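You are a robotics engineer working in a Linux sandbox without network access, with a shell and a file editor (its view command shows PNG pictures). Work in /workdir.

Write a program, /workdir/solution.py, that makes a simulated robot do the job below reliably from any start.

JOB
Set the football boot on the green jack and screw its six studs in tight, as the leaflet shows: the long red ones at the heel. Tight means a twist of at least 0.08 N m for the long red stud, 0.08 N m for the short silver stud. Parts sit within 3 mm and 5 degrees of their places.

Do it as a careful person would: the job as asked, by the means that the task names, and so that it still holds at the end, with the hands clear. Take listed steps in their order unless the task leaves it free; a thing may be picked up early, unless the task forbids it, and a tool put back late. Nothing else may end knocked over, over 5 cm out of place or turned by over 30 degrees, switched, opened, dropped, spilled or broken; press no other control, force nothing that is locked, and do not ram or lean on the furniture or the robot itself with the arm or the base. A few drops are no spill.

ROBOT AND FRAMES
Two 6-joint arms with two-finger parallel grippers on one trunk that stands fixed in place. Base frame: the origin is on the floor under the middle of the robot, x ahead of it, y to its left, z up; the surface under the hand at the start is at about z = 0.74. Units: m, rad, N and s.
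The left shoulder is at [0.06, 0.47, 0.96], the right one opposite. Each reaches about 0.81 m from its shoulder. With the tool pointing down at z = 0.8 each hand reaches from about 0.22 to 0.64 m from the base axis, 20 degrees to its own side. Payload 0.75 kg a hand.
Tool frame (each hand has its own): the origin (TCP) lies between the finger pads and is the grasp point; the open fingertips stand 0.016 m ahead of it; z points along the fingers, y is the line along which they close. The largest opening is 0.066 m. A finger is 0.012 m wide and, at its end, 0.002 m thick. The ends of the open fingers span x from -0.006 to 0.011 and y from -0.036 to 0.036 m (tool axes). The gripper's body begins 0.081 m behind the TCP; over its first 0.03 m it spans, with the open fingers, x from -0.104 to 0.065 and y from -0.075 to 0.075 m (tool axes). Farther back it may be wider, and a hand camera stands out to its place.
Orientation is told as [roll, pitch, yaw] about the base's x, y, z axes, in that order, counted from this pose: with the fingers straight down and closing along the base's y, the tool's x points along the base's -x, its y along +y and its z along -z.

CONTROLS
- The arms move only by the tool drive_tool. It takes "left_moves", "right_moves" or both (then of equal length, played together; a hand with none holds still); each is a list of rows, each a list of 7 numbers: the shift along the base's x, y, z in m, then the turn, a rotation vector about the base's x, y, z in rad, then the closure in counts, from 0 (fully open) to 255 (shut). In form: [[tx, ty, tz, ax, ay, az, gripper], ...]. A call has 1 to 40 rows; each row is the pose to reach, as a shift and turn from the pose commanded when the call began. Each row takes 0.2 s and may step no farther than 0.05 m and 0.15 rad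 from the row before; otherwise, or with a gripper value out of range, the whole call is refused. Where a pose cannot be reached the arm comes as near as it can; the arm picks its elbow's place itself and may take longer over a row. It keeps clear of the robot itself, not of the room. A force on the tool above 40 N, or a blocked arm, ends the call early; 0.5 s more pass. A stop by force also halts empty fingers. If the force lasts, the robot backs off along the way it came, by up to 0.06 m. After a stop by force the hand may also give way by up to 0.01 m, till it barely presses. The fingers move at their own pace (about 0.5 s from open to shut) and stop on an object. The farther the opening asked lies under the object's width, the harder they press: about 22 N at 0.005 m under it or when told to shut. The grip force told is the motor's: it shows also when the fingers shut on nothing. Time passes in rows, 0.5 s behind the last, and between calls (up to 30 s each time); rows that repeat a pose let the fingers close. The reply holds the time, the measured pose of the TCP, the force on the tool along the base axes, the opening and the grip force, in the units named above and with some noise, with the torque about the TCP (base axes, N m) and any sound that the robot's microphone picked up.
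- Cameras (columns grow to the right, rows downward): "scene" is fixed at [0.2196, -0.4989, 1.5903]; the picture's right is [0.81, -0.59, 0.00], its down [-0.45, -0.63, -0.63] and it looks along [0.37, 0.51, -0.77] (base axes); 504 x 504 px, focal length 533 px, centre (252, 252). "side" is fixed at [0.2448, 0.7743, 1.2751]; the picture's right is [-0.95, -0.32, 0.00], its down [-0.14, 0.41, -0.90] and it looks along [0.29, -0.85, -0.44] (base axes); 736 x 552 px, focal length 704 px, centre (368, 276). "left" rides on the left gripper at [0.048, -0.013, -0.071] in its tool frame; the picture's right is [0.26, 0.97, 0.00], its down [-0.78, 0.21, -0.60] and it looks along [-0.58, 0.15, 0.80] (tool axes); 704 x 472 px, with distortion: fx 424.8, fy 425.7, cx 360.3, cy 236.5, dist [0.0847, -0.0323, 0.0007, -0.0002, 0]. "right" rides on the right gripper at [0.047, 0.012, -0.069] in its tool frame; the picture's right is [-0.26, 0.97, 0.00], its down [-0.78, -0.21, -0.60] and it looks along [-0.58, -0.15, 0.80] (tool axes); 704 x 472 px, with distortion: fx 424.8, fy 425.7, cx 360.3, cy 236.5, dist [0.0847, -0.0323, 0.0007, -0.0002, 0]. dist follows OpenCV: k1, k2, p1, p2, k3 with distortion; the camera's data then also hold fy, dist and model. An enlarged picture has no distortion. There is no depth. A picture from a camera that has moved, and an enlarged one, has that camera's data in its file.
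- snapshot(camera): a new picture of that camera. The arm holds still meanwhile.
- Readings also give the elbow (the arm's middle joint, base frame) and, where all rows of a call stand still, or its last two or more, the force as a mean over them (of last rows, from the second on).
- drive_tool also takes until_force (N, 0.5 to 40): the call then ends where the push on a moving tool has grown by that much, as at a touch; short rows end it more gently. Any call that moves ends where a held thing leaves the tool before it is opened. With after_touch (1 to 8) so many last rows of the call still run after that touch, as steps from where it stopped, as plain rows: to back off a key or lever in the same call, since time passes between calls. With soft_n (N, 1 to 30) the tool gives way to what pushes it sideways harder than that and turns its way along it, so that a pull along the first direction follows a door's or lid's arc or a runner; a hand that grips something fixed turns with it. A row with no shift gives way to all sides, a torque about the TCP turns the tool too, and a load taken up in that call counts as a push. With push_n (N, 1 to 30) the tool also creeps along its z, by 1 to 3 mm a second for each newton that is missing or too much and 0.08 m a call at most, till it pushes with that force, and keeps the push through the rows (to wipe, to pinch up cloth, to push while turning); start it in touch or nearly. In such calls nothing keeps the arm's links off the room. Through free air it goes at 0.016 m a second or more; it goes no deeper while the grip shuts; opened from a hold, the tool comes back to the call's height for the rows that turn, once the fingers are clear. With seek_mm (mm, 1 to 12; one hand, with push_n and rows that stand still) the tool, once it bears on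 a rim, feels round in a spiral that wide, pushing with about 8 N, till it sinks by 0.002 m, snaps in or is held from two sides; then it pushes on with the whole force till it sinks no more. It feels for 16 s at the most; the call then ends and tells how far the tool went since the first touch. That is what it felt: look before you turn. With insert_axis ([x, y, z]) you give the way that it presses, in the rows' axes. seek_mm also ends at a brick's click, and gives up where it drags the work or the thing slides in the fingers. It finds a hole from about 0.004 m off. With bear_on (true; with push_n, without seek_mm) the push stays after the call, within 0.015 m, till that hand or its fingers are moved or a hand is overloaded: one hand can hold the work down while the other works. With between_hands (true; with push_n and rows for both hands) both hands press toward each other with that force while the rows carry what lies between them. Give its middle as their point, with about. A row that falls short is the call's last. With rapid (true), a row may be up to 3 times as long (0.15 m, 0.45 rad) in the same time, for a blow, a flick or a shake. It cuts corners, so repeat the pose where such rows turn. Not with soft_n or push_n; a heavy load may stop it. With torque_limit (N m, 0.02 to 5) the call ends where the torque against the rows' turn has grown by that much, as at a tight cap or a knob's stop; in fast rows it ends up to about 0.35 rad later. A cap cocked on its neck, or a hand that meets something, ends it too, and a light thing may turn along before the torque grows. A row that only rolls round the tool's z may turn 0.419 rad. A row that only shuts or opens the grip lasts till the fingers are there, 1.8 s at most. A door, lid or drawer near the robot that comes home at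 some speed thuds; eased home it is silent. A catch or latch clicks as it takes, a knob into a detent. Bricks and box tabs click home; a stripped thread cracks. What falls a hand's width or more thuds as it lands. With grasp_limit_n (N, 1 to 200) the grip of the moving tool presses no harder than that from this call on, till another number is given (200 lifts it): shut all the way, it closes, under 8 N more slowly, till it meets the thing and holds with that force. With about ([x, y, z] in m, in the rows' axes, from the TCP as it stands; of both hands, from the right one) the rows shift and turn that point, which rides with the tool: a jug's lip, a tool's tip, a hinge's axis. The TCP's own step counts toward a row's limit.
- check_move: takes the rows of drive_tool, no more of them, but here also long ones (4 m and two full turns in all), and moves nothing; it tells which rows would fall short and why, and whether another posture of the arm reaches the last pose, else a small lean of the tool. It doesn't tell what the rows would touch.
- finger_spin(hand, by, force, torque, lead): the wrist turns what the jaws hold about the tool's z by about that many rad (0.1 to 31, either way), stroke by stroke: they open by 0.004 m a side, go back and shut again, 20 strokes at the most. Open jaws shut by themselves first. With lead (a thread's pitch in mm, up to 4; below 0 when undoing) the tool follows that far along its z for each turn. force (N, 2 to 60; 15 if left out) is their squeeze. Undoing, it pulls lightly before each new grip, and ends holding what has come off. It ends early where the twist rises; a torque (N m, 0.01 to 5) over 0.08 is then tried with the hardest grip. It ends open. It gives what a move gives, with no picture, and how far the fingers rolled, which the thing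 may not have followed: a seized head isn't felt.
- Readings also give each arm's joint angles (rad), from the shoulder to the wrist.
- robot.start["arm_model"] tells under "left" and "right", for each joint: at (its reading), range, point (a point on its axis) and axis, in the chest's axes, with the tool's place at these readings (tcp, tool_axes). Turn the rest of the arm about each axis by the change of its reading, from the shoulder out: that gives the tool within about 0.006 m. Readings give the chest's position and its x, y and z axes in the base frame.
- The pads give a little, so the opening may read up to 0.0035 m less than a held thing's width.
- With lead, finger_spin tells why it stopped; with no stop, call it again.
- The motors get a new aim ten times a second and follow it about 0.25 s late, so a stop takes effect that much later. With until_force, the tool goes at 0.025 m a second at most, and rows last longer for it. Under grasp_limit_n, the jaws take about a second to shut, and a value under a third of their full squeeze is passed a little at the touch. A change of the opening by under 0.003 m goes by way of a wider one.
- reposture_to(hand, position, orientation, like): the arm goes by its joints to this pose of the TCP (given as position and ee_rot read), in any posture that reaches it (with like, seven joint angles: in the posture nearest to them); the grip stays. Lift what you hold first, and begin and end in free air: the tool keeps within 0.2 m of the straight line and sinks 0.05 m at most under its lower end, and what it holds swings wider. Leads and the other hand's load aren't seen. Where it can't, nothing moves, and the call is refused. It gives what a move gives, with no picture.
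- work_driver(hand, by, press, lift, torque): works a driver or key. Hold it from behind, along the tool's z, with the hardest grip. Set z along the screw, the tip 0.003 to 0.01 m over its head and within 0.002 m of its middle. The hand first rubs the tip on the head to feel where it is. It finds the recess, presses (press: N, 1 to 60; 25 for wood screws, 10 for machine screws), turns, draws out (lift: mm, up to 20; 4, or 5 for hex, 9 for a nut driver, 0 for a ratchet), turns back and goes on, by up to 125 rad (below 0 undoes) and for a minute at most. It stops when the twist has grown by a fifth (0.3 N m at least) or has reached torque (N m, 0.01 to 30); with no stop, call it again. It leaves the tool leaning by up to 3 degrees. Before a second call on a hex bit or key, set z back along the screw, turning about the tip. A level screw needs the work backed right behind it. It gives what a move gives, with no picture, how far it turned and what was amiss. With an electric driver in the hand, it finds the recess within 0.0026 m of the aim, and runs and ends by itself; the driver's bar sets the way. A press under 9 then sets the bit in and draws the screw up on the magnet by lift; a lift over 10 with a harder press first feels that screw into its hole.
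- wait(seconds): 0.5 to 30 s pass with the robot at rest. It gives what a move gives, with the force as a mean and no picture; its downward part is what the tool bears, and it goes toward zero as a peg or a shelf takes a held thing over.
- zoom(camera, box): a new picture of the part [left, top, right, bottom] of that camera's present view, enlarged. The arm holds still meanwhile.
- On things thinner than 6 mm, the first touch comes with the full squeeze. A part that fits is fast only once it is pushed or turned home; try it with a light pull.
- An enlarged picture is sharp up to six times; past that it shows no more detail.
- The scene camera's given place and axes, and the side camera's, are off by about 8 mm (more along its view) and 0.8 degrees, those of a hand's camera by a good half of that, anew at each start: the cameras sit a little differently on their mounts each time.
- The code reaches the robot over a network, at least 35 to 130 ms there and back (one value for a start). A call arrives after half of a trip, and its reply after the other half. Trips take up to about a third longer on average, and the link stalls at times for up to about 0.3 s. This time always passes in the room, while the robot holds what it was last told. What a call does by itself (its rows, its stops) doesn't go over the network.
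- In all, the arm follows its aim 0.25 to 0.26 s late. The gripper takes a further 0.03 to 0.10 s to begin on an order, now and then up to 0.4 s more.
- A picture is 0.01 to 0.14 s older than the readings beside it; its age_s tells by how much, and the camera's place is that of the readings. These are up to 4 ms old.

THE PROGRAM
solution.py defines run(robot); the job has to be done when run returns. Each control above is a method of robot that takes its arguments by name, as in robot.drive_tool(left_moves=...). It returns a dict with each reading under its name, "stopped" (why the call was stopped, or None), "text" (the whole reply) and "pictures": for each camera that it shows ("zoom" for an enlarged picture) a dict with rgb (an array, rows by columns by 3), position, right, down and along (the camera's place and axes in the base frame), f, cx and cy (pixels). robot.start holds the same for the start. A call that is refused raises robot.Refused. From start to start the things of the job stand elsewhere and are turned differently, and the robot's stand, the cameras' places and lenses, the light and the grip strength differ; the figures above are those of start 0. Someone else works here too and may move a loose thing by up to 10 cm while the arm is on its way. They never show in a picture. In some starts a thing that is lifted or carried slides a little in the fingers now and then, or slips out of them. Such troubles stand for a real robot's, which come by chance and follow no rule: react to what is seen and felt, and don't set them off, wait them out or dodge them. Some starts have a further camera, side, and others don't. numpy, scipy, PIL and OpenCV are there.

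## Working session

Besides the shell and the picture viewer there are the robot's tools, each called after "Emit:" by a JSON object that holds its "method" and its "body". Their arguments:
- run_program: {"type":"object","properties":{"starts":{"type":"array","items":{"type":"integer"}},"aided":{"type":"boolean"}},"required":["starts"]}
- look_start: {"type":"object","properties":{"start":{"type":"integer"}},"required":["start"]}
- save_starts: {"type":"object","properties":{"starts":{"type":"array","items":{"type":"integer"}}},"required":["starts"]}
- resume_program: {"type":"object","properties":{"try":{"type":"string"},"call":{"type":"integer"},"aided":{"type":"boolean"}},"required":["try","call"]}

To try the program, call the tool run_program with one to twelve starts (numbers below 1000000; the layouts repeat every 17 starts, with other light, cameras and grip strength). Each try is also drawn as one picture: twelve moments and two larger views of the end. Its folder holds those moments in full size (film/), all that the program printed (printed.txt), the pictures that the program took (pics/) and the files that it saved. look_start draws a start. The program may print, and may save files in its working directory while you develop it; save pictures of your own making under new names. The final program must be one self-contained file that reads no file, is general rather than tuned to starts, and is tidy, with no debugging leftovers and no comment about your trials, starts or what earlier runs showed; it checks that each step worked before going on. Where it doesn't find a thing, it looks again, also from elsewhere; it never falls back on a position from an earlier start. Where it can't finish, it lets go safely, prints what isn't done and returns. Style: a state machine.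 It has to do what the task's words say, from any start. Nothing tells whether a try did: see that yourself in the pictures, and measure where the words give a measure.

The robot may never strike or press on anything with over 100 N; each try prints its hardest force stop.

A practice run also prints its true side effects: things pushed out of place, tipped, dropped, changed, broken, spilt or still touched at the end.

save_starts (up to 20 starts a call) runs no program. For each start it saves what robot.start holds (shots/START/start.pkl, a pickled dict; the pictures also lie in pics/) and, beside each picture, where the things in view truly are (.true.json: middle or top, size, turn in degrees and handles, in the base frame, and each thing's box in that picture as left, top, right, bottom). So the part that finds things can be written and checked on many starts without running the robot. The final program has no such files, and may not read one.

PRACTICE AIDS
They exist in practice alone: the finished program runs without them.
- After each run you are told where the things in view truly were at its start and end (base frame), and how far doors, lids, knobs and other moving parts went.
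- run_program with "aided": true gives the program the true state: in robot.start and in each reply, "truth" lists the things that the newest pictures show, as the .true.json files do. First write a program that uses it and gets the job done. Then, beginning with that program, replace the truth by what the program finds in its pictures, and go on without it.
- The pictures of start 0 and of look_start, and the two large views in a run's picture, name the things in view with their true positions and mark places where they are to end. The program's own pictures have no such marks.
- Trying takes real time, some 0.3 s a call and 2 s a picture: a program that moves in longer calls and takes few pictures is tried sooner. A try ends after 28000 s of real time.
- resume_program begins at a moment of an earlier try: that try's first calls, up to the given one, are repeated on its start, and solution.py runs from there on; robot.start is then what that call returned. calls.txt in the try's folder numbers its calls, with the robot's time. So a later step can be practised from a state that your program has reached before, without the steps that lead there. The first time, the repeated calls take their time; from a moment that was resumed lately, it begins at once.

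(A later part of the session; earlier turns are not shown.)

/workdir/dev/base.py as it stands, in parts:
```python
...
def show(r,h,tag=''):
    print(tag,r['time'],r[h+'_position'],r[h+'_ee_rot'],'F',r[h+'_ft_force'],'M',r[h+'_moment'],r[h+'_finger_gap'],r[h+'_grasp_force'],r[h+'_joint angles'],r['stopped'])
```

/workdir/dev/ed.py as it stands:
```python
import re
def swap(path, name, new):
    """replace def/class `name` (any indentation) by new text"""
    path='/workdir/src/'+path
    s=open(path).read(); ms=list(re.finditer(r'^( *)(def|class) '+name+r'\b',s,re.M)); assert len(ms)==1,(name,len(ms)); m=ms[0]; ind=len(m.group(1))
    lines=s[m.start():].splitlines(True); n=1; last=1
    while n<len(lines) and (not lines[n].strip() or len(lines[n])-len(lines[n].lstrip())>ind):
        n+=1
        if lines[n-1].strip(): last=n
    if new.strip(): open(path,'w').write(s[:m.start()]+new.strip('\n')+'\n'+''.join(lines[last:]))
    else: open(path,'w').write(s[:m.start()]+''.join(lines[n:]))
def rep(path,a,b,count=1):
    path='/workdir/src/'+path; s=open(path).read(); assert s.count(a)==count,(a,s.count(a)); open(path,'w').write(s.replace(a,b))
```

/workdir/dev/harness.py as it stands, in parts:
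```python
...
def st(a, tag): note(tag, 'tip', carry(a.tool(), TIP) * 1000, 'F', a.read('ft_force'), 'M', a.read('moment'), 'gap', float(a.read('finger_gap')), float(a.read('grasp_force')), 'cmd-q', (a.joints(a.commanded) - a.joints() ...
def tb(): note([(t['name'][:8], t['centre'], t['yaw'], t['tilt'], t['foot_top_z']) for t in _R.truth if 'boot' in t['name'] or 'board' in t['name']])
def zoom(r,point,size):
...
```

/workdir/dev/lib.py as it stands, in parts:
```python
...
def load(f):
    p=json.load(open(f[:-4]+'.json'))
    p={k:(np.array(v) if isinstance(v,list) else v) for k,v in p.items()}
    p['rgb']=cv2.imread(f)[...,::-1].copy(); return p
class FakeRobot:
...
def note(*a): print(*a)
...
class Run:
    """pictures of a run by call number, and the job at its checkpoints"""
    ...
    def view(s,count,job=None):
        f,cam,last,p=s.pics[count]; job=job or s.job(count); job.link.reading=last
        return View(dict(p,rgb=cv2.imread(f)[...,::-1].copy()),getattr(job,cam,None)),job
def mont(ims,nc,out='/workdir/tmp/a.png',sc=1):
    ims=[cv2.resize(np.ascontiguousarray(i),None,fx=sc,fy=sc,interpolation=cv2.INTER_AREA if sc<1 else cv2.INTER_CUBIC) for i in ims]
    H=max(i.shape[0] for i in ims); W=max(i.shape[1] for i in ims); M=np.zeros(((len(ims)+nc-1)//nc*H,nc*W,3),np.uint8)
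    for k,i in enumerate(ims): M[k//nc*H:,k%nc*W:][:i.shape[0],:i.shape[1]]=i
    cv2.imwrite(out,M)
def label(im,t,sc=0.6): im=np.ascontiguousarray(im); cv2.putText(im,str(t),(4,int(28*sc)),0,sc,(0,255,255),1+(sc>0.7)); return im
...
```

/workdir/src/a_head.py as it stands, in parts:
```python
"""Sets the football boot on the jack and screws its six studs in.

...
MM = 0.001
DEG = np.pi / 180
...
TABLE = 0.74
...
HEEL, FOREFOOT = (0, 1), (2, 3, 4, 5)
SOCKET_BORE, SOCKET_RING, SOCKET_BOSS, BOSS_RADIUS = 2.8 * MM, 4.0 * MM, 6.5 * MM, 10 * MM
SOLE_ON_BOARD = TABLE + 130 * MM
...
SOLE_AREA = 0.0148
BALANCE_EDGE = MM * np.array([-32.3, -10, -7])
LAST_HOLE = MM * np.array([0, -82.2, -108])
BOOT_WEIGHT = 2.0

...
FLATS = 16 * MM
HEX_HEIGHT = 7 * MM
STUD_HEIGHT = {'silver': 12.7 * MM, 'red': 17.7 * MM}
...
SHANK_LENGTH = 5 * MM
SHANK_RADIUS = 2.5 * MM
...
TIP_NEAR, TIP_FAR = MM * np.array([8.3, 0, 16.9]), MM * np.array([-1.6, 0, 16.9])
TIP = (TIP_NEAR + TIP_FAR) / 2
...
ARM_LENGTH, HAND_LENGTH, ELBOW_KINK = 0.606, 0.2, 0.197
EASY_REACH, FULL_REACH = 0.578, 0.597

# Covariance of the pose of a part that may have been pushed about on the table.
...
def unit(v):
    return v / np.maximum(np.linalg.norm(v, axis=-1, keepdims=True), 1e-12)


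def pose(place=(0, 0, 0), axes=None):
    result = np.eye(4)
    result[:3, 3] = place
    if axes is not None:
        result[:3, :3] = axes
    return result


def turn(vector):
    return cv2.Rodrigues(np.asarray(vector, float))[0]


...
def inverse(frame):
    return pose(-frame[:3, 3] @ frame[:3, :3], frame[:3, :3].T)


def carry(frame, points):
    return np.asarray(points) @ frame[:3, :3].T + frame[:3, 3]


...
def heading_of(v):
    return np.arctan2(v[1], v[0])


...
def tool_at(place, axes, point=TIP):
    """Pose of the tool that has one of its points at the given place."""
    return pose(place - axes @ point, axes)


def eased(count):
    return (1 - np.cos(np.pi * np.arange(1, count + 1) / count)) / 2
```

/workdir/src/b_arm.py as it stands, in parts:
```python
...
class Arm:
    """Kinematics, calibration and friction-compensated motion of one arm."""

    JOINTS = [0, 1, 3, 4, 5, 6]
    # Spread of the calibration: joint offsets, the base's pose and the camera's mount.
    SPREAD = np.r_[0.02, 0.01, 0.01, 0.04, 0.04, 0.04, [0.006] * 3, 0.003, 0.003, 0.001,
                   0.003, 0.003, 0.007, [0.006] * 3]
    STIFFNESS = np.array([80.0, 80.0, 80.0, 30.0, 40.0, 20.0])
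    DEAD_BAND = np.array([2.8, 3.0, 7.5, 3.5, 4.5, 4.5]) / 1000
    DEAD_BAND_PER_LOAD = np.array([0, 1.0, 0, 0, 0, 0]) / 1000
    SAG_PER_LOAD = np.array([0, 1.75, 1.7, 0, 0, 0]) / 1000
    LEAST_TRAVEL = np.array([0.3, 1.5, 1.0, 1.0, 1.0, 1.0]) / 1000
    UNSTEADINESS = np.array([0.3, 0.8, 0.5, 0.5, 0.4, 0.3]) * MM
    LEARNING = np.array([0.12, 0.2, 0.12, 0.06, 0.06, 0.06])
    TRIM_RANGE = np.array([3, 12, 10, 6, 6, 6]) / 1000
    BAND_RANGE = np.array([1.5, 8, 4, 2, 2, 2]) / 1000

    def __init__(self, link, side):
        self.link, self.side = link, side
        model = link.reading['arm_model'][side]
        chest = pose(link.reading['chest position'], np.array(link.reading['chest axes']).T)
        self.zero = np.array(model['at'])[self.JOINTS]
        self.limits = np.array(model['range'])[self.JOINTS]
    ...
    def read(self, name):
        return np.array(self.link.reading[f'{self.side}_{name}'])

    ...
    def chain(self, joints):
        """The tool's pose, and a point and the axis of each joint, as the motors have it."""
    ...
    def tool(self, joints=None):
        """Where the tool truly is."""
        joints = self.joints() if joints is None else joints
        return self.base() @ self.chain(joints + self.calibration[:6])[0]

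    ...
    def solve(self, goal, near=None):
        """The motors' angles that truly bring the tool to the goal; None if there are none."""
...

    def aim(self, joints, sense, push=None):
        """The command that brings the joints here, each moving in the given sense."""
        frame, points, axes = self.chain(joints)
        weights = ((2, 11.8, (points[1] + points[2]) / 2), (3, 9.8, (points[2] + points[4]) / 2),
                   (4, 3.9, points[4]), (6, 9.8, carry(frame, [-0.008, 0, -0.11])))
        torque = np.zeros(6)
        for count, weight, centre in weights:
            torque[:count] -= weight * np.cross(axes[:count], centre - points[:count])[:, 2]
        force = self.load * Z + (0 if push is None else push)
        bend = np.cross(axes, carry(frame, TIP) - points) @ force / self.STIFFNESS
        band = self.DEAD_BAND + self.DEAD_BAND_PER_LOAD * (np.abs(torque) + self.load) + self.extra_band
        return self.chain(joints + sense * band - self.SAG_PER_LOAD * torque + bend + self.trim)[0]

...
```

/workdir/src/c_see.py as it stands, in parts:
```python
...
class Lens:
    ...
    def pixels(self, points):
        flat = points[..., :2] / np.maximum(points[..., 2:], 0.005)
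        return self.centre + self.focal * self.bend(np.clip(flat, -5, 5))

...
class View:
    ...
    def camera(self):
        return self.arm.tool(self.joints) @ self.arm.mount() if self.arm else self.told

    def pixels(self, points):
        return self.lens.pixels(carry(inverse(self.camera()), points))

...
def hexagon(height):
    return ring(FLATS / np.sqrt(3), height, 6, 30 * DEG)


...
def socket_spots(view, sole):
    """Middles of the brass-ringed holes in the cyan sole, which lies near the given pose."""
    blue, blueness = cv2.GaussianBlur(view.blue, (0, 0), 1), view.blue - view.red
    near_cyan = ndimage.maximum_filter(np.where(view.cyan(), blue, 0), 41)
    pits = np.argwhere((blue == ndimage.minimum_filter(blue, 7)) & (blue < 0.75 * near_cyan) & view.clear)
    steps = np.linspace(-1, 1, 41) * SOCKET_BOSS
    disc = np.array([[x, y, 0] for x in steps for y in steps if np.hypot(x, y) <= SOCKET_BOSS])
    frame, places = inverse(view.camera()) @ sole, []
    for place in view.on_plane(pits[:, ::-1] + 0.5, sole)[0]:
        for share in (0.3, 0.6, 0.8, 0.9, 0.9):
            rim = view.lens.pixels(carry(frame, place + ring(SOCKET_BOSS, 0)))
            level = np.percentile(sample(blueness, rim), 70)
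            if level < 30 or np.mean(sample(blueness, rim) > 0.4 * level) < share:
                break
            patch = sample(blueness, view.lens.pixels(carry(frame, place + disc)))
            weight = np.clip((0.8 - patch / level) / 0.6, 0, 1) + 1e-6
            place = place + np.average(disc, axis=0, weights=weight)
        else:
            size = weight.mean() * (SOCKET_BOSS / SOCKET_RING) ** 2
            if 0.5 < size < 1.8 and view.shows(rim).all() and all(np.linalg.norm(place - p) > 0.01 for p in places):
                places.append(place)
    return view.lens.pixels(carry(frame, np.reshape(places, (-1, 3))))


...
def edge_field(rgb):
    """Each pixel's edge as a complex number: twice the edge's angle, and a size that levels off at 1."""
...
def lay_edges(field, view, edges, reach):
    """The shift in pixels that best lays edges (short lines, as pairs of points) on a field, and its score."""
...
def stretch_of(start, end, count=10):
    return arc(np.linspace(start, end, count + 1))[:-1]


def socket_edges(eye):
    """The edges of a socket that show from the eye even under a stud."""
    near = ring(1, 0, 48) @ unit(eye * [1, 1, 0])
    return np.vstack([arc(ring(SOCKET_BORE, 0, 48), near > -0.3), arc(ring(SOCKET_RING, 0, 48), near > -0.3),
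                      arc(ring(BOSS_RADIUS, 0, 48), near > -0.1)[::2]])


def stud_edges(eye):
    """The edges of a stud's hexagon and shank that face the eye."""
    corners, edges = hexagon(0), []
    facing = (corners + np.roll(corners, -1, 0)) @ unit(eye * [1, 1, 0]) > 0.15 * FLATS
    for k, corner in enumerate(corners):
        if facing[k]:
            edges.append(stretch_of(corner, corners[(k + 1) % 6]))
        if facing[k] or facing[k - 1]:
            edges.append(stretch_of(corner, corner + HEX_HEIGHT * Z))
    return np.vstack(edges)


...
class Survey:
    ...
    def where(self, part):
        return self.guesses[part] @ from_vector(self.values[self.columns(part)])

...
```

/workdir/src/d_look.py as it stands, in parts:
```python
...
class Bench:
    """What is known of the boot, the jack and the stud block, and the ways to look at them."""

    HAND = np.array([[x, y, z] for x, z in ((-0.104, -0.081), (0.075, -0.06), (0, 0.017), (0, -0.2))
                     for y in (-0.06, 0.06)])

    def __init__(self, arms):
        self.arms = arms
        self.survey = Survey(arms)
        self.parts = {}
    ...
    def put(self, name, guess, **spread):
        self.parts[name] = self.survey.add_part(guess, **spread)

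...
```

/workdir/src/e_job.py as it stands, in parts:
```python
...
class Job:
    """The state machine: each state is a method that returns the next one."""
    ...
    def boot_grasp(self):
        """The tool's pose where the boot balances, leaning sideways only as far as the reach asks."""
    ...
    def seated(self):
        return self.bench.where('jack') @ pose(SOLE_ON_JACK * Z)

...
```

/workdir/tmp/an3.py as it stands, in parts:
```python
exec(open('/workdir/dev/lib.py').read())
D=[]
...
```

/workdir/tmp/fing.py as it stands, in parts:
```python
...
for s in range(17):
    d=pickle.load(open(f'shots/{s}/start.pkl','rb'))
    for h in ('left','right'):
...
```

View /workdir/tmp/a.png

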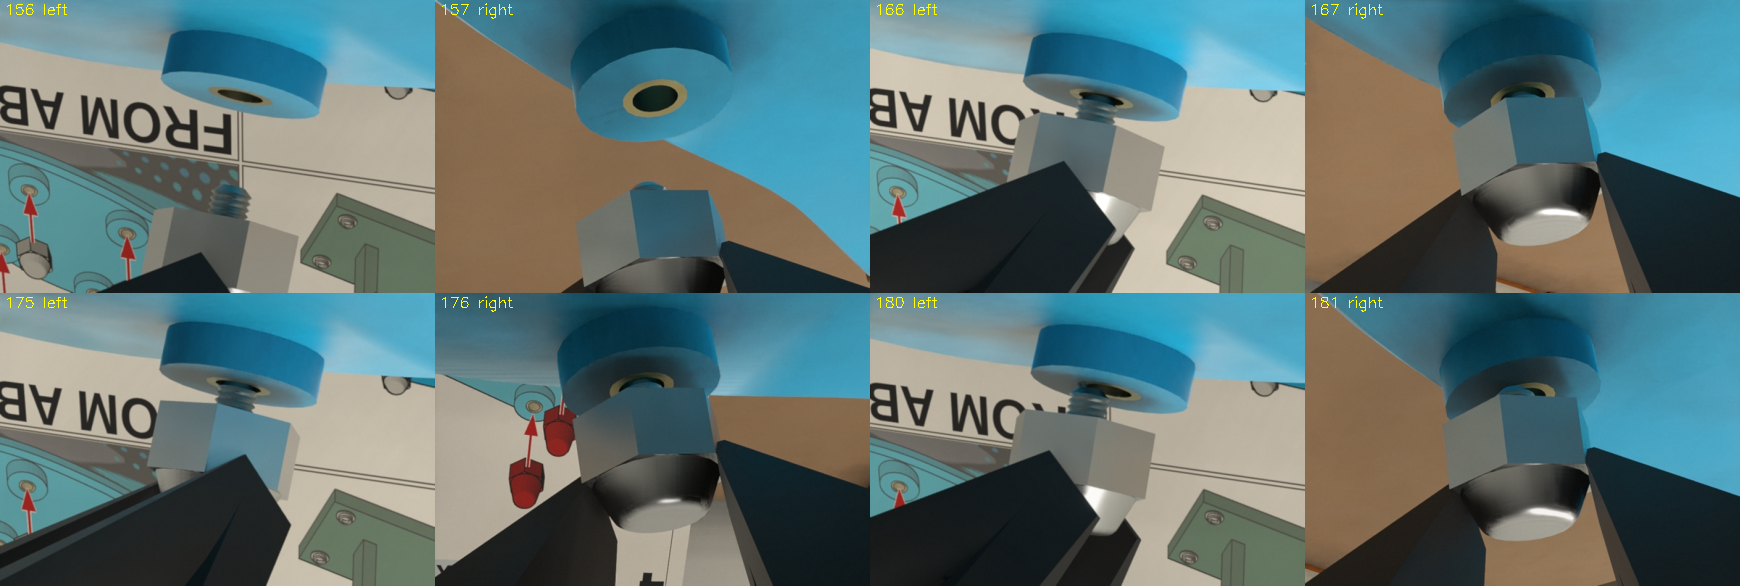

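```bash
cd /workdir && cat > tmp/e.py <<'E'
exec(open('/workdir/dev/ed.py').read())
rep('a_head.py',"2.8 * MM, 4.0 * MM, 6.5 * MM, 10 * MM","2.7 * MM, 3.97 * MM, 6.5 * MM, 9.8 * MM")
rep('c_see.py',"0.5 < size < 1.8","0.55 < size < 2.05")
swap('c_see.py','stud_edges','''
def stud_edges(eye, shank=True):
    """The edges of a stud's hexagon, and of its shank, that face the eye."""
    corners, toward, edges = hexagon(0), unit(eye * [1, 1, 0]), []
    facing = (corners + np.roll(corners, -1, 0)) @ toward > 0.15 * FLATS
    for k, corner in enumerate(corners):
        if facing[k]:
            edges += [stretch_of(corner, corners[(k + 1) % 6]) + height * Z for height in (0, HEX_HEIGHT)]
        if facing[k] or facing[k - 1]:
            edges.append(stretch_of(corner, corner + HEX_HEIGHT * Z))
    hidden = FLATS / 2 * eye[2] / (eye @ toward)
    if shank and hidden < 0.7 * SHANK_LENGTH:
        edges += [stretch_of(-hidden * Z, -0.8 * SHANK_LENGTH * Z) + side * SHANK_RADIUS * np.cross(Z, toward)
                  for side in (1, -1)]
    return np.vstack(edges)
''')
E
python tmp/e.py; cat > tmp/t1.py <<'E'
exec(open('/workdir/dev/lib.py').read())
R=Run('036_start0'); ims=[]
for pair in ((148,149),(152,153),(156,157),(166,167),(169,170),(172,173),(175,176),(180,181)):
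    A=[];B=[]
    for c in pair:
        v,job=R.view(c); t=time.time(); F=edge_field(v.rgb); T=job.right.tool()
        S=pose(job.S); eye=v.camera()[:3,3]; sc=v.lens.focal[0]/carry(inverse(v.camera()),job.S)[2]
        E=carry(S,socket_edges(carry(inverse(S),eye))); sh,s=lay_edges(F,v,E,5*MM*sc)
        stud=pose(carry(T,TIP_NEAR)-3*MM*Z,turn(heading_of(T[:3,1])*Z)); res=[]
        for p in np.arange(-10,11,2):
            P=stud@pose(axes=turn(p*DEG*X)); E2=carry(P,stud_edges(carry(inverse(P),eye))); res.append((*lay_edges(F,v,E2,5*MM*sc),p,P,E2))
        sh2,s2,p,P,E2=max(res,key=lambda r:r[1])
        print(c,'%.1f px/mm'%(sc*MM),'socket',sh/sc/MM,'%.2f'%s,'stud',sh2/sc/MM,p,np.array([r[1] for r in res]),'%.2fs'%(time.time()-t))
        a=v.pixels(job.S)+sh; b=v.pixels(carry(P,-SHANK_LENGTH*Z))+sh2
        rays=unit(v.lens.rays([a,b]))@v.camera()[:3,:3].T; d=np.linalg.norm(job.S-eye)
        A.append(np.eye(3)-np.outer(rays[1],rays[1])); B.append(A[-1]@(eye-(eye+d*rays[0])))
        im=v.rgb.astype(np.uint8)[...,::-1].copy()
        for e,o,col in ((E,sh,(0,0,255)),(E2,sh2,(0,255,0))):
            for q in v.pixels(e).mean(1)+o: cv2.circle(im,tuple(q.astype(int).tolist()),1,col,-1)
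        ims.append(label(im[:,100:600],c))
    x=np.linalg.lstsq(np.vstack(A),np.hstack(B),rcond=None); print('   TIP',x[0]*1000,np.sqrt(x[1])*1000)
mont(ims[2:6]+ims[-4:],4,sc=0.85)
E
python tmp/t1.py
```

```text
148 13.1 px/mm socket [ 1.98 -0.46] 0.42 stud [ 1.22 -2.14] 0 [0.1  0.11 0.11 0.15 0.22 0.3  0.27 0.18 0.12 0.11 0.1 ] 0.18s
149 13.1 px/mm socket [-0.69 -0.08] 0.39 stud [ 0.23 -0.76] 0 [0.26 0.28 0.29 0.32 0.34 0.36 0.34 0.32 0.3  0.29 0.28] 0.15s
   TIP [ 0.21 -0.18 -0.36] [0.79]
152 13.1 px/mm socket [ 1.3  -0.46] 0.47 stud [ 0.38 -2.67] 0 [0.1  0.13 0.13 0.15 0.21 0.24 0.18 0.14 0.13 0.11 0.1 ] 0.15s
153 13.2 px/mm socket [1.29 0.  ] 0.45 stud [ 2.42 -1.51] 0 [0.32 0.28 0.3  0.32 0.33 0.34 0.33 0.31 0.3  0.29 0.27] 0.16s
   TIP [-0.48 -0.   -0.44] [0.6]
156 13.3 px/mm socket [ 1.36 -0.45] 0.50 stud [ 0.6  -2.34] 0 [0.07 0.09 0.11 0.12 0.17 0.23 0.18 0.15 0.12 0.11 0.1 ] 0.21s
157 13.3 px/mm socket [1.13 0.  ] 0.54 stud [-0.6 -1.8] -2 [0.22 0.24 0.26 0.28 0.29 0.28 0.26 0.23 0.22 0.2  0.21] 0.15s
   TIP [ 3.49 -0.68 10.33] [0.22]
166 13.1 px/mm socket [ 0.61 -0.23] 0.48 stud [ 1.14 -2.51] 0 [0.07 0.09 0.1  0.13 0.16 0.21 0.17 0.12 0.08 0.09 0.09] 0.17s
167 13.2 px/mm socket [ 0.38 -0.3 ] 0.44 stud [-1.21 -1.44] 0 [0.22 0.24 0.25 0.26 0.26 0.27 0.25 0.25 0.24 0.24 0.23] 0.13s
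   TIP [ 0.33 -0.46 -0.21] [0.7]
169 13.3 px/mm socket [ 2.94 -0.45] 0.33 stud [ 0.45 -2.19] 2 [0.08 0.11 0.11 0.14 0.17 0.24 0.25 0.16 0.13 0.1  0.11] 0.16s
170 13.2 px/mm socket [-3.03 -0.61] 0.34 stud [-0.76 -0.91] -2 [0.22 0.24 0.25 0.27 0.3  0.29 0.28 0.25 0.23 0.22 0.23] 0.14s
   TIP [ 0.08 -0.5  -0.01] [1.44]
172 13.3 px/mm socket [ 2.72 -0.3 ] 0.34 stud [ 0.98 -2.49] 2 [0.09 0.1  0.11 0.14 0.2  0.25 0.27 0.19 0.14 0.11 0.1 ] 0.17s
173 13.2 px/mm socket [-2.89  0.08] 0.32 stud [-1.29 -0.61] -2 [0.19 0.2  0.21 0.22 0.23 0.22 0.21 0.21 0.21 0.2  0.18] 0.14s
   TIP [-0.21 -0.65 -0.04] [1.61]
175 13.3 px/mm socket [ 1.21 -0.6 ] 0.45 stud [ 1.28 -2.34] 0 [0.1  0.11 0.13 0.15 0.21 0.27 0.26 0.19 0.14 0.1  0.1 ] 0.17s
176 13.3 px/mm socket [-1.43 -0.15] 0.41 stud [-1.43 -0.9 ] 0 [0.19 0.2  0.21 0.24 0.26 0.27 0.26 0.24 0.22 0.22 0.2 ] 0.14s
   TIP [ 0.43 -0.08 -0.5 ] [0.67]
180 13.1 px/mm socket [ 1.3  -0.31] 0.52 stud [-0.38 -2.44] 4 [0.07 0.09 0.1  0.12 0.14 0.18 0.2  0.21 0.16 0.1  0.08] 0.15s
181 13.2 px/mm socket [1.06 0.98] 0.40 stud [-0.23 -1.13] -8 [0.23 0.24 0.24 0.23 0.23 0.21 0.21 0.21 0.19 0.19 0.18] 0.14s
   TIP [ 0.49 -2.91  0.51] [0.75]
```

View /workdir/tmp/a.png

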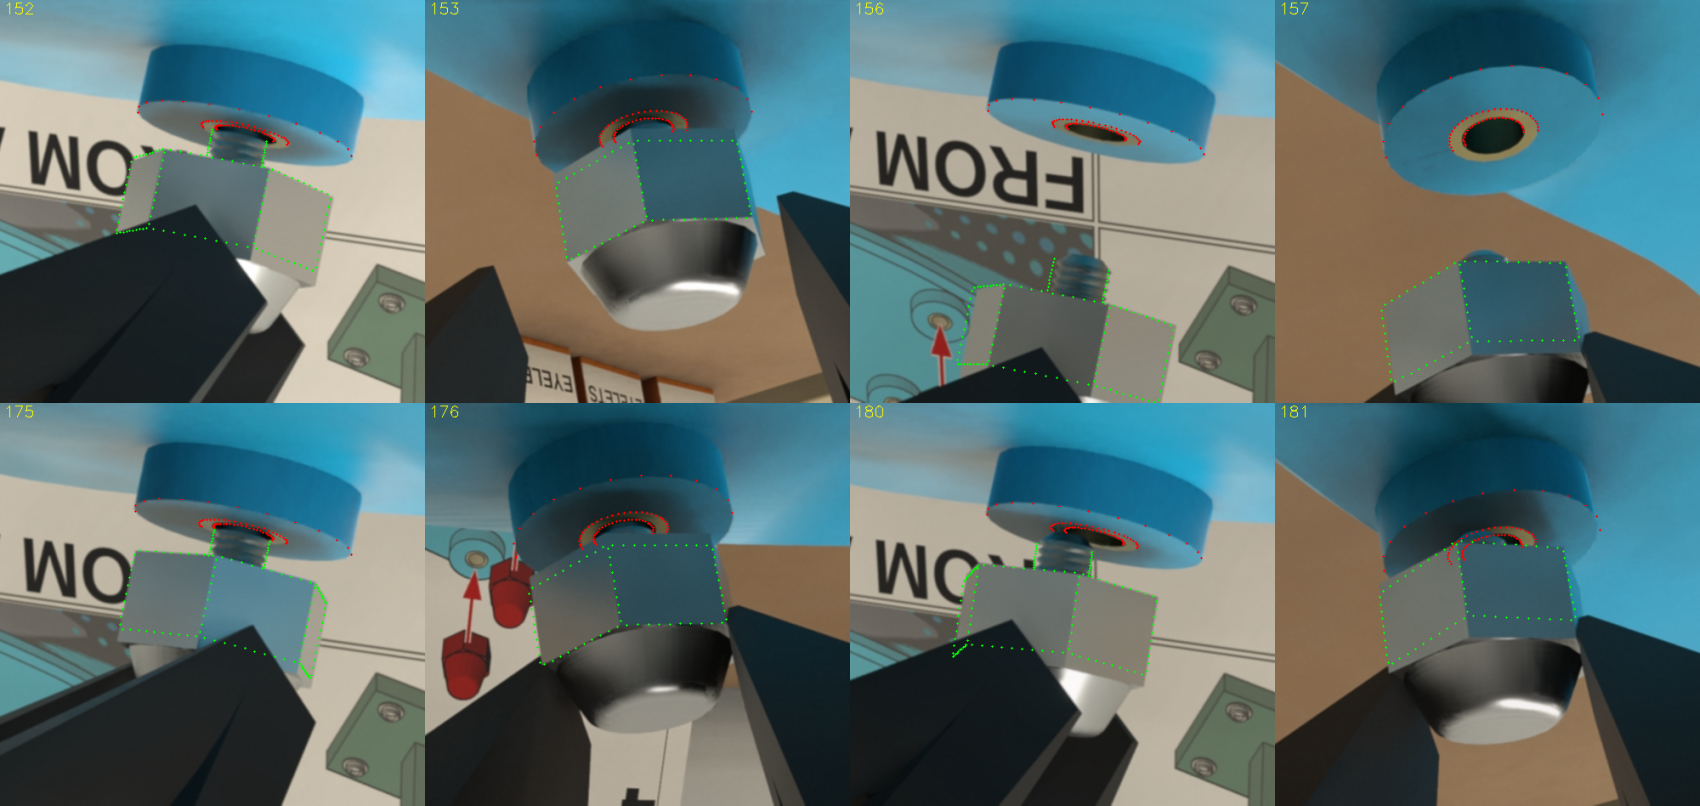

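```bash
cd /workdir && cat > tmp/t2.py <<'E'
exec(open('/workdir/dev/lib.py').read())
R=Run('036_start0'); V=[]
for c in (148,149,152,153,156,157,166,167,175,176):
    v,job=R.view(c); T=job.right.tool(); V.append((v,edge_field(v.rgb),pose(carry(T,TIP_NEAR)-5*MM*Z,turn(heading_of(T[:3,1])*Z))))
for FLATS in np.array([15.4,15.6,15.8,16,16.2])*MM:
    row=[]
    for HEX_HEIGHT in np.array([7.6,7.8,8,8.2,8.4])*MM:
        row.append(np.mean([max(lay_edges(F,v,carry(P,stud_edges(carry(inverse(P),v.camera()[:3,3]))),35)[1] for P in [Q@pose(axes=turn(y*DEG*Z)) for y in (-3,0,3)]) for v,F,Q in V]))
    print(FLATS,np.array(row)*100)
import glob,json
print([ (t['name'],t['size'],t['foot_top_z']) for t in json.load(open(glob.glob('shots/0/**/*scene.true.json',recursive=True)[0])) if 'stud' in t['name']])
E
python tmp/t2.py
```

```text
0.0154 [24.08 26.35 29.56 29.45 25.68]
0.0156 [25.4  26.8  31.09 31.3  26.94]
0.0158 [28.95 30.98 35.14 35.11 30.45]
0.016 [31.48 33.2  37.18 36.99 32.62]
0.0162 [29.24 31.1  34.81 34.39 30.2 ]Traceback (most recent call last):
  File "/workdir/tmp/t2.py", line 11, in <module>
    print([ (t['name'],t['size'],t['foot_top_z']) for t in json.load(open(glob.glob('shots/0/**/*scene.true.json',recursive=True)[0])) if 'stud' in t['name']])
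                                                                                                                                                    ~^^^^^^^^
TypeError: string indices must be integers, not 'str'
```

```bash
cd /workdir && cat > tmp/e.py <<'E'
exec(open('/workdir/dev/ed.py').read())
rep('a_head.py',"HEX_HEIGHT = 7 * MM","HEX_HEIGHT = 8 * MM")
swap('c_see.py','edge_field','')
swap('c_see.py','lay_edges','''
class CloseUp:
    """The edges in an enlarged picture, on which the edges of parts can be laid."""

    def __init__(self, view):
        self.view, self.camera = view, view.camera()
        self.offset = np.zeros(2)
        shade = np.sqrt(cv2.GaussianBlur(view.rgb, (0, 0), 1.0) + 8)
        slope = (cv2.Sobel(shade, cv2.CV_32F, 1, 0) + 1j * cv2.Sobel(shade, cv2.CV_32F, 0, 1)) / 8
        power = (np.abs(slope) ** 2).sum(2)
        # Each pixel's edge as a complex number: twice its angle, and a size that levels off at 1.
        field = -(slope ** 2).sum(2) / (ndimage.maximum_filter(power, 5) + 6 * np.median(power) + 0.002)
        self.field = ndimage.gaussian_filter(field, 1.5)

    def pixels(self, points):
        return self.view.lens.pixels(carry(inverse(self.camera), points)) + self.offset

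    def slope(self, point):
        """Pixels per metre that the point moves along each axis."""
        return (self.pixels(point + MM * np.eye(3)) - self.pixels(point)).T / MM

    def lay(self, edges_of, frame, reach):
        """How well a part's edges fit near the given pose, and the shift in pixels that this takes."""
        ends = self.pixels(carry(frame, edges_of(carry(inverse(frame), self.camera[:3, 3]))))
        along = (ends[:, 1] - ends[:, 0]) @ [1, 1j]
        margin = int(reach * np.linalg.norm(self.slope(frame[:3, 3])[0]))
        padded = np.pad(self.field, margin)
        score = np.zeros((2 * margin + 1,) * 2)
        for (column, row), way in zip(ends.mean(1).astype(int), along.conj() ** 2 / np.abs(along)):
            if 0 <= row < self.field.shape[0] and 0 <= column < self.field.shape[1]:
                score += (way * padded[row:row + len(score), column:column + len(score)]).real
        best = np.unravel_index(score.argmax(), score.shape)
        return score.max() / np.abs(along).sum(), np.array(best[::-1]) - margin
''')
rep('c_see.py',"def stud_edges(eye, shank=True):","def stud_edges(eye):")
rep('c_see.py',"    if shank and hidden","    if hidden")
rep('c_see.py',"""    return np.vstack(edges)

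""","""    return np.vstack(edges)


def stud_at_socket(close_ups, socket, stud):
    \"\"\"A stud's pose, measured from the socket that shows beside it; None if either does not show.\"\"\"
    for close_up in close_ups:
        score, close_up.offset = close_up.lay(socket_edges, socket, 7 * MM)
        note('socket %.2f' % score, close_up.offset / np.linalg.norm(close_up.slope(socket[:3, 3])[0]) * 1000)  # dbg
        if score < 0.2:
            return None
    for axis, angles, reach in ((X, np.arange(-12, 13, 4), 5), (Y, (-4, -2, 0, 2, 4), 1.5), (Z, (-6, -3, 0, 3, 6), 1.5),
                                (X, (-2, -1, 0, 1, 2), 1)):
        poses = [stud @ pose(axes=turn(angle * DEG * axis)) for angle in angles]
        fits = [[close_up.lay(stud_edges, frame, reach * MM) for close_up in close_ups] for frame in poses]
        best = np.argmax([sum(score for score, _ in fit) - 0.002 * abs(angle) for fit, angle in zip(fits, angles)])
        scores, shifts = zip(*fits[best])
        slopes = [close_up.slope(stud[:3, 3]) for close_up in close_ups] + [100 * np.eye(3)[:2]]
        shifts = [*shifts, 100 * (socket - stud)[:2, 3]]
        stud = pose(np.linalg.lstsq(np.vstack(slopes), np.hstack(shifts), rcond=None)[0]) @ poses[best]
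    note('stud', np.array(scores), np.hstack(shifts))  # dbg
    return stud if min(scores) > 0.17 else None

""")
E
python tmp/e.py; cat > tmp/t1.py <<'E'
exec(open('/workdir/dev/lib.py').read())
R=Run('036_start0'); ims=[]
for pair in ((148,149),(152,153),(153,),(156,157),(166,167),(169,170),(172,173),(175,176),(180,181)):
    vs=[R.view(c) for c in pair]; job=vs[0][1]; T=job.right.tool(); t=time.time()
    C=[CloseUp(v) for v,_ in vs]
    P=stud_at_socket(C,pose(job.S),pose(carry(T,TIP_NEAR)-3*MM*Z,turn(heading_of(T[:3,1])*Z)))
    print('   TIP',pair,(carry(P,-SHANK_LENGTH*Z)-job.S)*1000,P[:2,2]/DEG,'%.1fs'%(time.time()-t))
    for c,n in zip(C,pair):
        im=c.view.rgb.astype(np.uint8)[...,::-1].copy()
        for e,F,col in ((socket_edges,pose(job.S),(0,0,255)),(stud_edges,P,(0,255,0))):
            for q in c.pixels(carry(F,e(carry(inverse(F),c.camera[:3,3])))).mean(1): cv2.circle(im,tuple(q.astype(int).tolist()),1,col,-1)
        ims.append(label(im[:,100:600],n))
mont(ims[2:4]+ims[5:7]+ims[-4:],4,sc=0.85)
E
python tmp/t1.py
```

```text
socket 0.42 [ 1.98 -0.46]
socket 0.39 [-0.69 -0.08]
stud [0.32 0.44] [ 0.   -1.    0.    1.   -0.03  0.04]
   TIP (148, 149) [ 0.29 -0.4  -0.76] [0. 0.] 0.3s
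socket 0.47 [ 1.29 -0.46]
socket 0.45 [1.29 0.  ]
stud [0.3  0.48] [ 1.    0.    0.   -1.    0.04  0.02]
   TIP (152, 153) [-0.38 -0.17 -0.84] [0. 0.] 0.3s
socket 0.45 [1.29 0.  ]
stud [0.48] [ 0.    0.    0.02 -0.01]
   TIP (153,) [-0.23  0.12 -1.03] [0. 0.] 0.1s
socket 0.50 [ 1.35 -0.45]
socket 0.54 [1.13 0.  ]
stud [0.33 0.42] [ 0.    1.   -1.   -1.   -0.33  0.02]
   TIP (156, 157) [ 3.38 -0.3  10.23] [0. 0.] 0.3s
socket 0.48 [ 0.61 -0.23]
socket 0.44 [ 0.38 -0.31]
stud [0.31 0.41] [ 0.    1.    0.   -1.   -0.01  0.03]
   TIP (166, 167) [ 0.08 -0.32 -0.51] [0. 0.] 0.3s
socket 0.33 [ 2.93 -0.45]
socket 0.34 [-3.05 -0.61]
stud [0.28 0.35] [-1.   -5.    0.    4.   -0.06  0.07]
   TIP (169, 170) [ 0.59 -0.69 -0.82] [0. 0.] 0.3s
socket 0.34 [ 2.71 -0.3 ]
socket 0.32 [-2.9   0.08]
stud [0.31 0.29] [-2.   -5.    0.    2.   -0.01  0.08]
   TIP (172, 173) [-0.02 -0.95 -0.87] [0.78 0.63] 0.3s
socket 0.45 [ 1.2 -0.6]
socket 0.41 [-1.44 -0.15]
stud [0.33 0.38] [-1.   -1.    0.   -2.   -0.02  0.02]
   TIP (175, 176) [ 0.04 -0.28 -0.91] [0.77 0.63] 0.3s
socket 0.52 [ 1.29 -0.3 ]
socket 0.40 [1.06 0.99]
stud [0.27 0.32] [ 3.    3.    2.   -1.   -0.07  0.32]
   TIP (180, 181) [ 0.49 -3.05 -0.31] [2.33 1.59] 0.3s
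```

View /workdir/tmp/a.png

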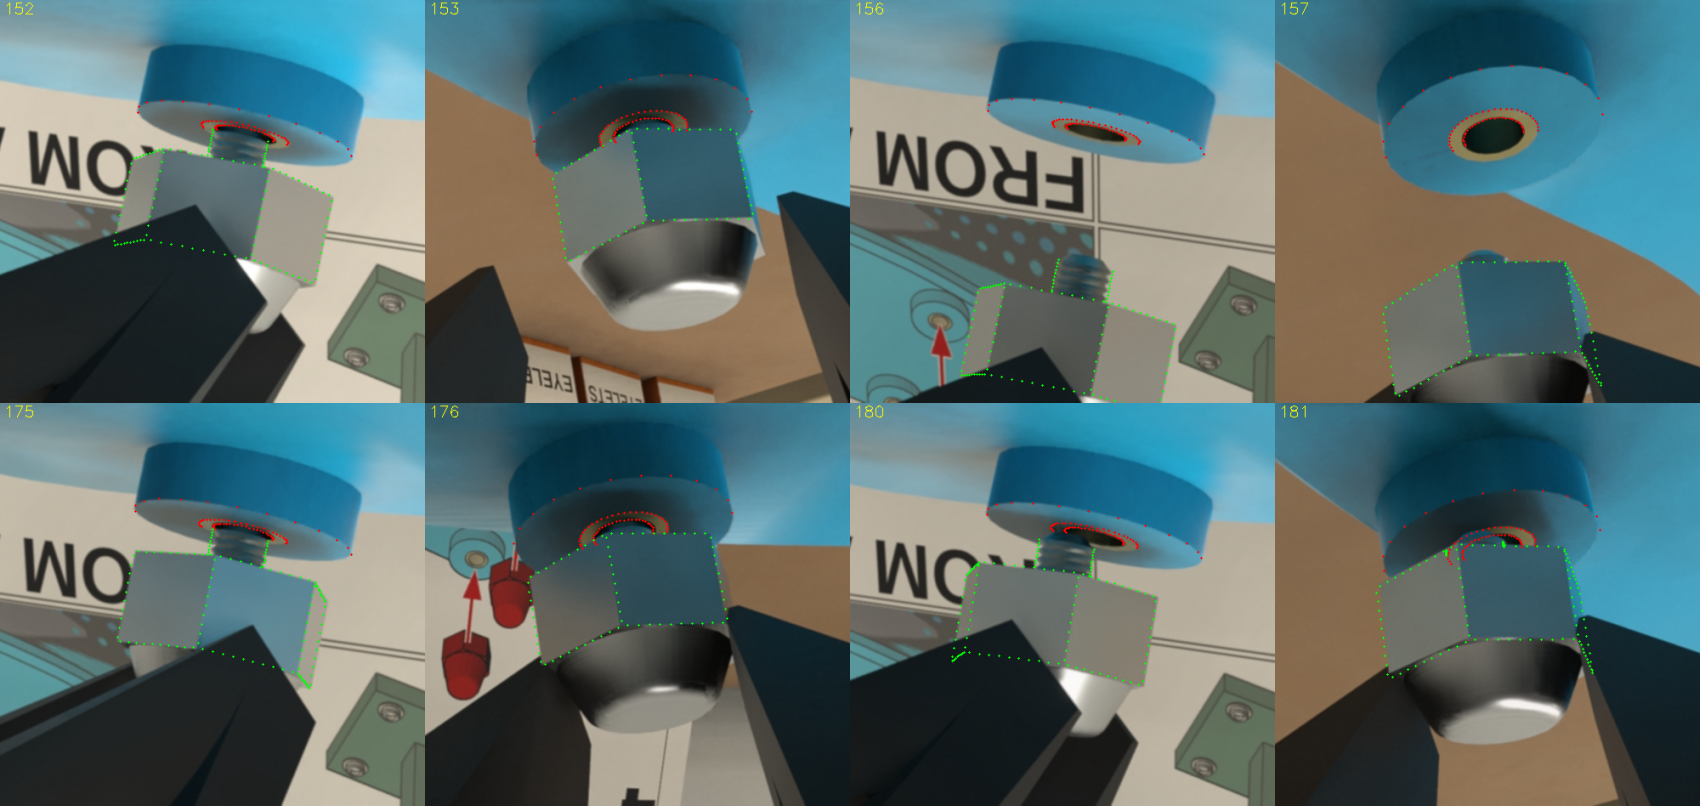

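```bash
cd /workdir
cat > tmp/e.py <<'E'
exec(open('/workdir/dev/ed.py').read())
rep('a_head.py',"BOOT_WEIGHT = 2.0","BOOT_WEIGHT = 3.0\nROCKING_AXIS = np.array([0, 0.925, 0.38])")
rep('a_head.py',"[-32.3, -10, -7]","[-32.3, -11.2, -7]")
rep('a_head.py',"EASY_REACH, FULL_REACH = 0.578, 0.597","EASY_REACH, FULL_REACH = 0.578, 0.597\nSHOULDER_LIFTS = 14.2")
rep('a_head.py','''def eased(count):''','''def about(point, vector):
    """A turn about a point."""
    return tool_at(point, turn(vector), point)


def eased(count):''')
rep('b_arm.py',"[80.0, 80.0, 80.0, 30.0, 40.0, 20.0]","[120.0, 125.0, 125.0, 42.0, 80.0, 30.0]")
rep('b_arm.py',"[0, 1.75, 1.7, 0, 0, 0]","[0, 1.75, 1.6, 7.8, 5.0, 0]")
rep('b_arm.py',"[3, 12, 10, 6, 6, 6]","[3, 12, 14, 6, 6, 6]")
swap('b_arm.py','aim','''
    def torques(self, joints, push=0.0):
        """What each joint bears of the arm's own weight, and of its load and a downward push."""
        frame, points, axes = self.chain(joints)
        weights = ((2, 11.8, (points[1] + points[2]) / 2), (3, 9.8, (points[2] + points[4]) / 2),
                   (4, 3.9, points[4]), (6, 9.8, carry(frame, [-0.008, 0, -0.11])))
        own = np.zeros(6)
        for count, weight, centre in weights:
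            own[:count] -= weight * np.cross(axes[:count], centre - points[:count])[:, 2]
        return own, (push - self.load) * np.cross(axes, carry(frame, TIP) - points)[:, 2]

    def strain(self, joints):
        return sum(self.torques(joints))[1]

    def aim(self, joints, sense, push=0.0):
        """The command that brings the joints here, each moving in the given sense."""
        own, outer = self.torques(joints, push)
        band = self.DEAD_BAND + self.DEAD_BAND_PER_LOAD * (np.abs(own) + self.load) + self.extra_band
        return self.chain(joints + sense * band - self.SAG_PER_LOAD * own - outer / self.STIFFNESS + self.trim)[0]
''')
rep('b_arm.py',"push=None","push=0.0",2)
E
python tmp/e.py; cat > tmp/t2.py <<'E'
exec(open('/workdir/dev/lib.py').read())
def note(*a): pass
for s in range(17):
    T={}
    for f in glob.glob(f'shots/{s}/**/*.true.json',recursive=True):
        j=json.load(open(f)); j=j if isinstance(j,list) else [v for v in j.values() if isinstance(v,list) and v and isinstance(v[0],dict)][0:1]
        for t in (j[0] if j else []): T[t['name']]=t
    job=Job(FakeRobot(pickle.load(open(f'shots/{s}/start.pkl','rb')))); a=job.left; b=T['football boot']; k=T['stud block']
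    job.bench.put('boot',pose([*b['centre'][:2],SOLE_ON_BOARD],turn(b['yaw']*DEG*Z))); job.bench.put('jack',pose([.56,-.02,TABLE] if s!=5 else [.605,.02,TABLE],turn(np.pi*Z)))
    g,w=job.boot_grasp(); a.load=3; B=job.bench.where('boot'); out=[]
    for P in (B,pose(.095*Z)@B,B@about(LAST_HOLE,10*DEG*ROCKING_AXIS),pose(.095*Z)@B@about(LAST_HOLE,10*DEG*ROCKING_AXIS),pose(.055*Z)@job.seated(),pose(.024*Z)@job.seated()):
        q=a.solve(P@g); out.append('  --  ' if q is None else '%.1f/%.2f'%(a.strain(q),q[1]))
    print(s,b['centre'][:2],b['yaw'],'side %d'%round(np.arcsin(w[0])/DEG),*out,'block',k['centre'][:2],k['yaw'])
E
python tmp/t2.py
```

```text
0 [0.568, 0.277] -147.0 side 20 11.5/0.43 10.9/0.24 11.0/0.40 10.4/0.19 15.9/0.84 16.0/0.87 block [0.576, -0.306] -119.0
1 [0.615, 0.272] 162.0 side 20 15.1/0.91 14.9/0.81 14.1/0.77 13.9/0.64 15.9/0.84 16.0/0.87 block [0.477, -0.254] -79.0
2 [0.444, 0.176] 165.0 side 20 11.0/0.44 10.5/0.26 10.2/0.37 9.6/0.16 15.9/0.84 16.0/0.87 block [0.501, -0.277] -65.0
3 [0.534, 0.265] -147.0 side 20 10.6/0.36 10.0/0.15   --     --   15.9/0.84 16.0/0.87 block [0.481, -0.254] -111.0
4 [0.538, 0.283] -146.0 side 20 10.6/0.35 10.0/0.15 10.2/0.33   --   15.9/0.84 16.0/0.87 block [0.472, -0.319] -116.0
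5 [0.602, 0.336] -164.0 side 20 12.7/0.57 12.3/0.41 11.9/0.50 11.4/0.32 16.3/0.94 16.4/0.95 block [0.504, -0.255] -124.0
6 [0.453, 0.211] 150.0 side 20 11.7/0.54 11.3/0.37 10.8/0.46 10.3/0.27 15.9/0.84 16.0/0.87 block [0.425, -0.25] -83.0
7 [0.612, 0.259] -167.0 side 20 13.4/0.63 13.1/0.49 12.7/0.56 12.3/0.39 15.9/0.84 16.0/0.87 block [0.526, -0.32] -78.0
8 [0.497, 0.253] 156.0 side 20 12.2/0.59 11.9/0.43 11.4/0.51 10.9/0.32 15.9/0.84 16.0/0.87 block [0.492, -0.265] -75.0
9 [0.533, 0.267] 169.0 side 20 12.4/0.58 12.0/0.42 11.5/0.50 11.0/0.32 15.9/0.84 16.0/0.87 block [0.537, -0.296] -90.0
10 [0.539, 0.284] 162.0 side 20 12.9/0.65 12.6/0.50 12.0/0.56 11.6/0.39 15.9/0.84 16.0/0.87 block [0.438, -0.17] -55.0
11 [0.478, 0.232] 164.0 side 20 11.4/0.49 10.9/0.32 10.5/0.42 10.0/0.21 15.9/0.84 16.0/0.87 block [0.549, -0.322] -80.0
12 [0.428, 0.145] 176.0 side 20 10.5/0.37 9.9/0.17 9.8/0.32 9.1/0.09 15.9/0.84 16.0/0.87 block [0.537, -0.339] -61.0
13 [0.604, 0.317] -170.0 side 20 13.1/0.62 12.7/0.47 12.3/0.53 11.8/0.36 15.9/0.84 16.0/0.87 block [0.583, -0.319] -109.0
14 [0.464, 0.262] 172.0 side 20 10.4/0.39 9.8/0.20 9.5/0.33 8.9/0.10 15.9/0.84 16.0/0.87 block [0.44, -0.176] -62.0
15 [0.615, 0.268] 175.0 side 20 14.3/0.77 14.1/0.65 13.5/0.67 13.1/0.51 15.9/0.84 16.0/0.87 block [0.546, -0.335] -118.0
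16 [0.499, 0.256] 146.0 side 20 12.9/0.67 12.6/0.53 12.0/0.58 11.6/0.42 15.9/0.84 16.0/0.87 block [0.577, -0.306] -64.0
```

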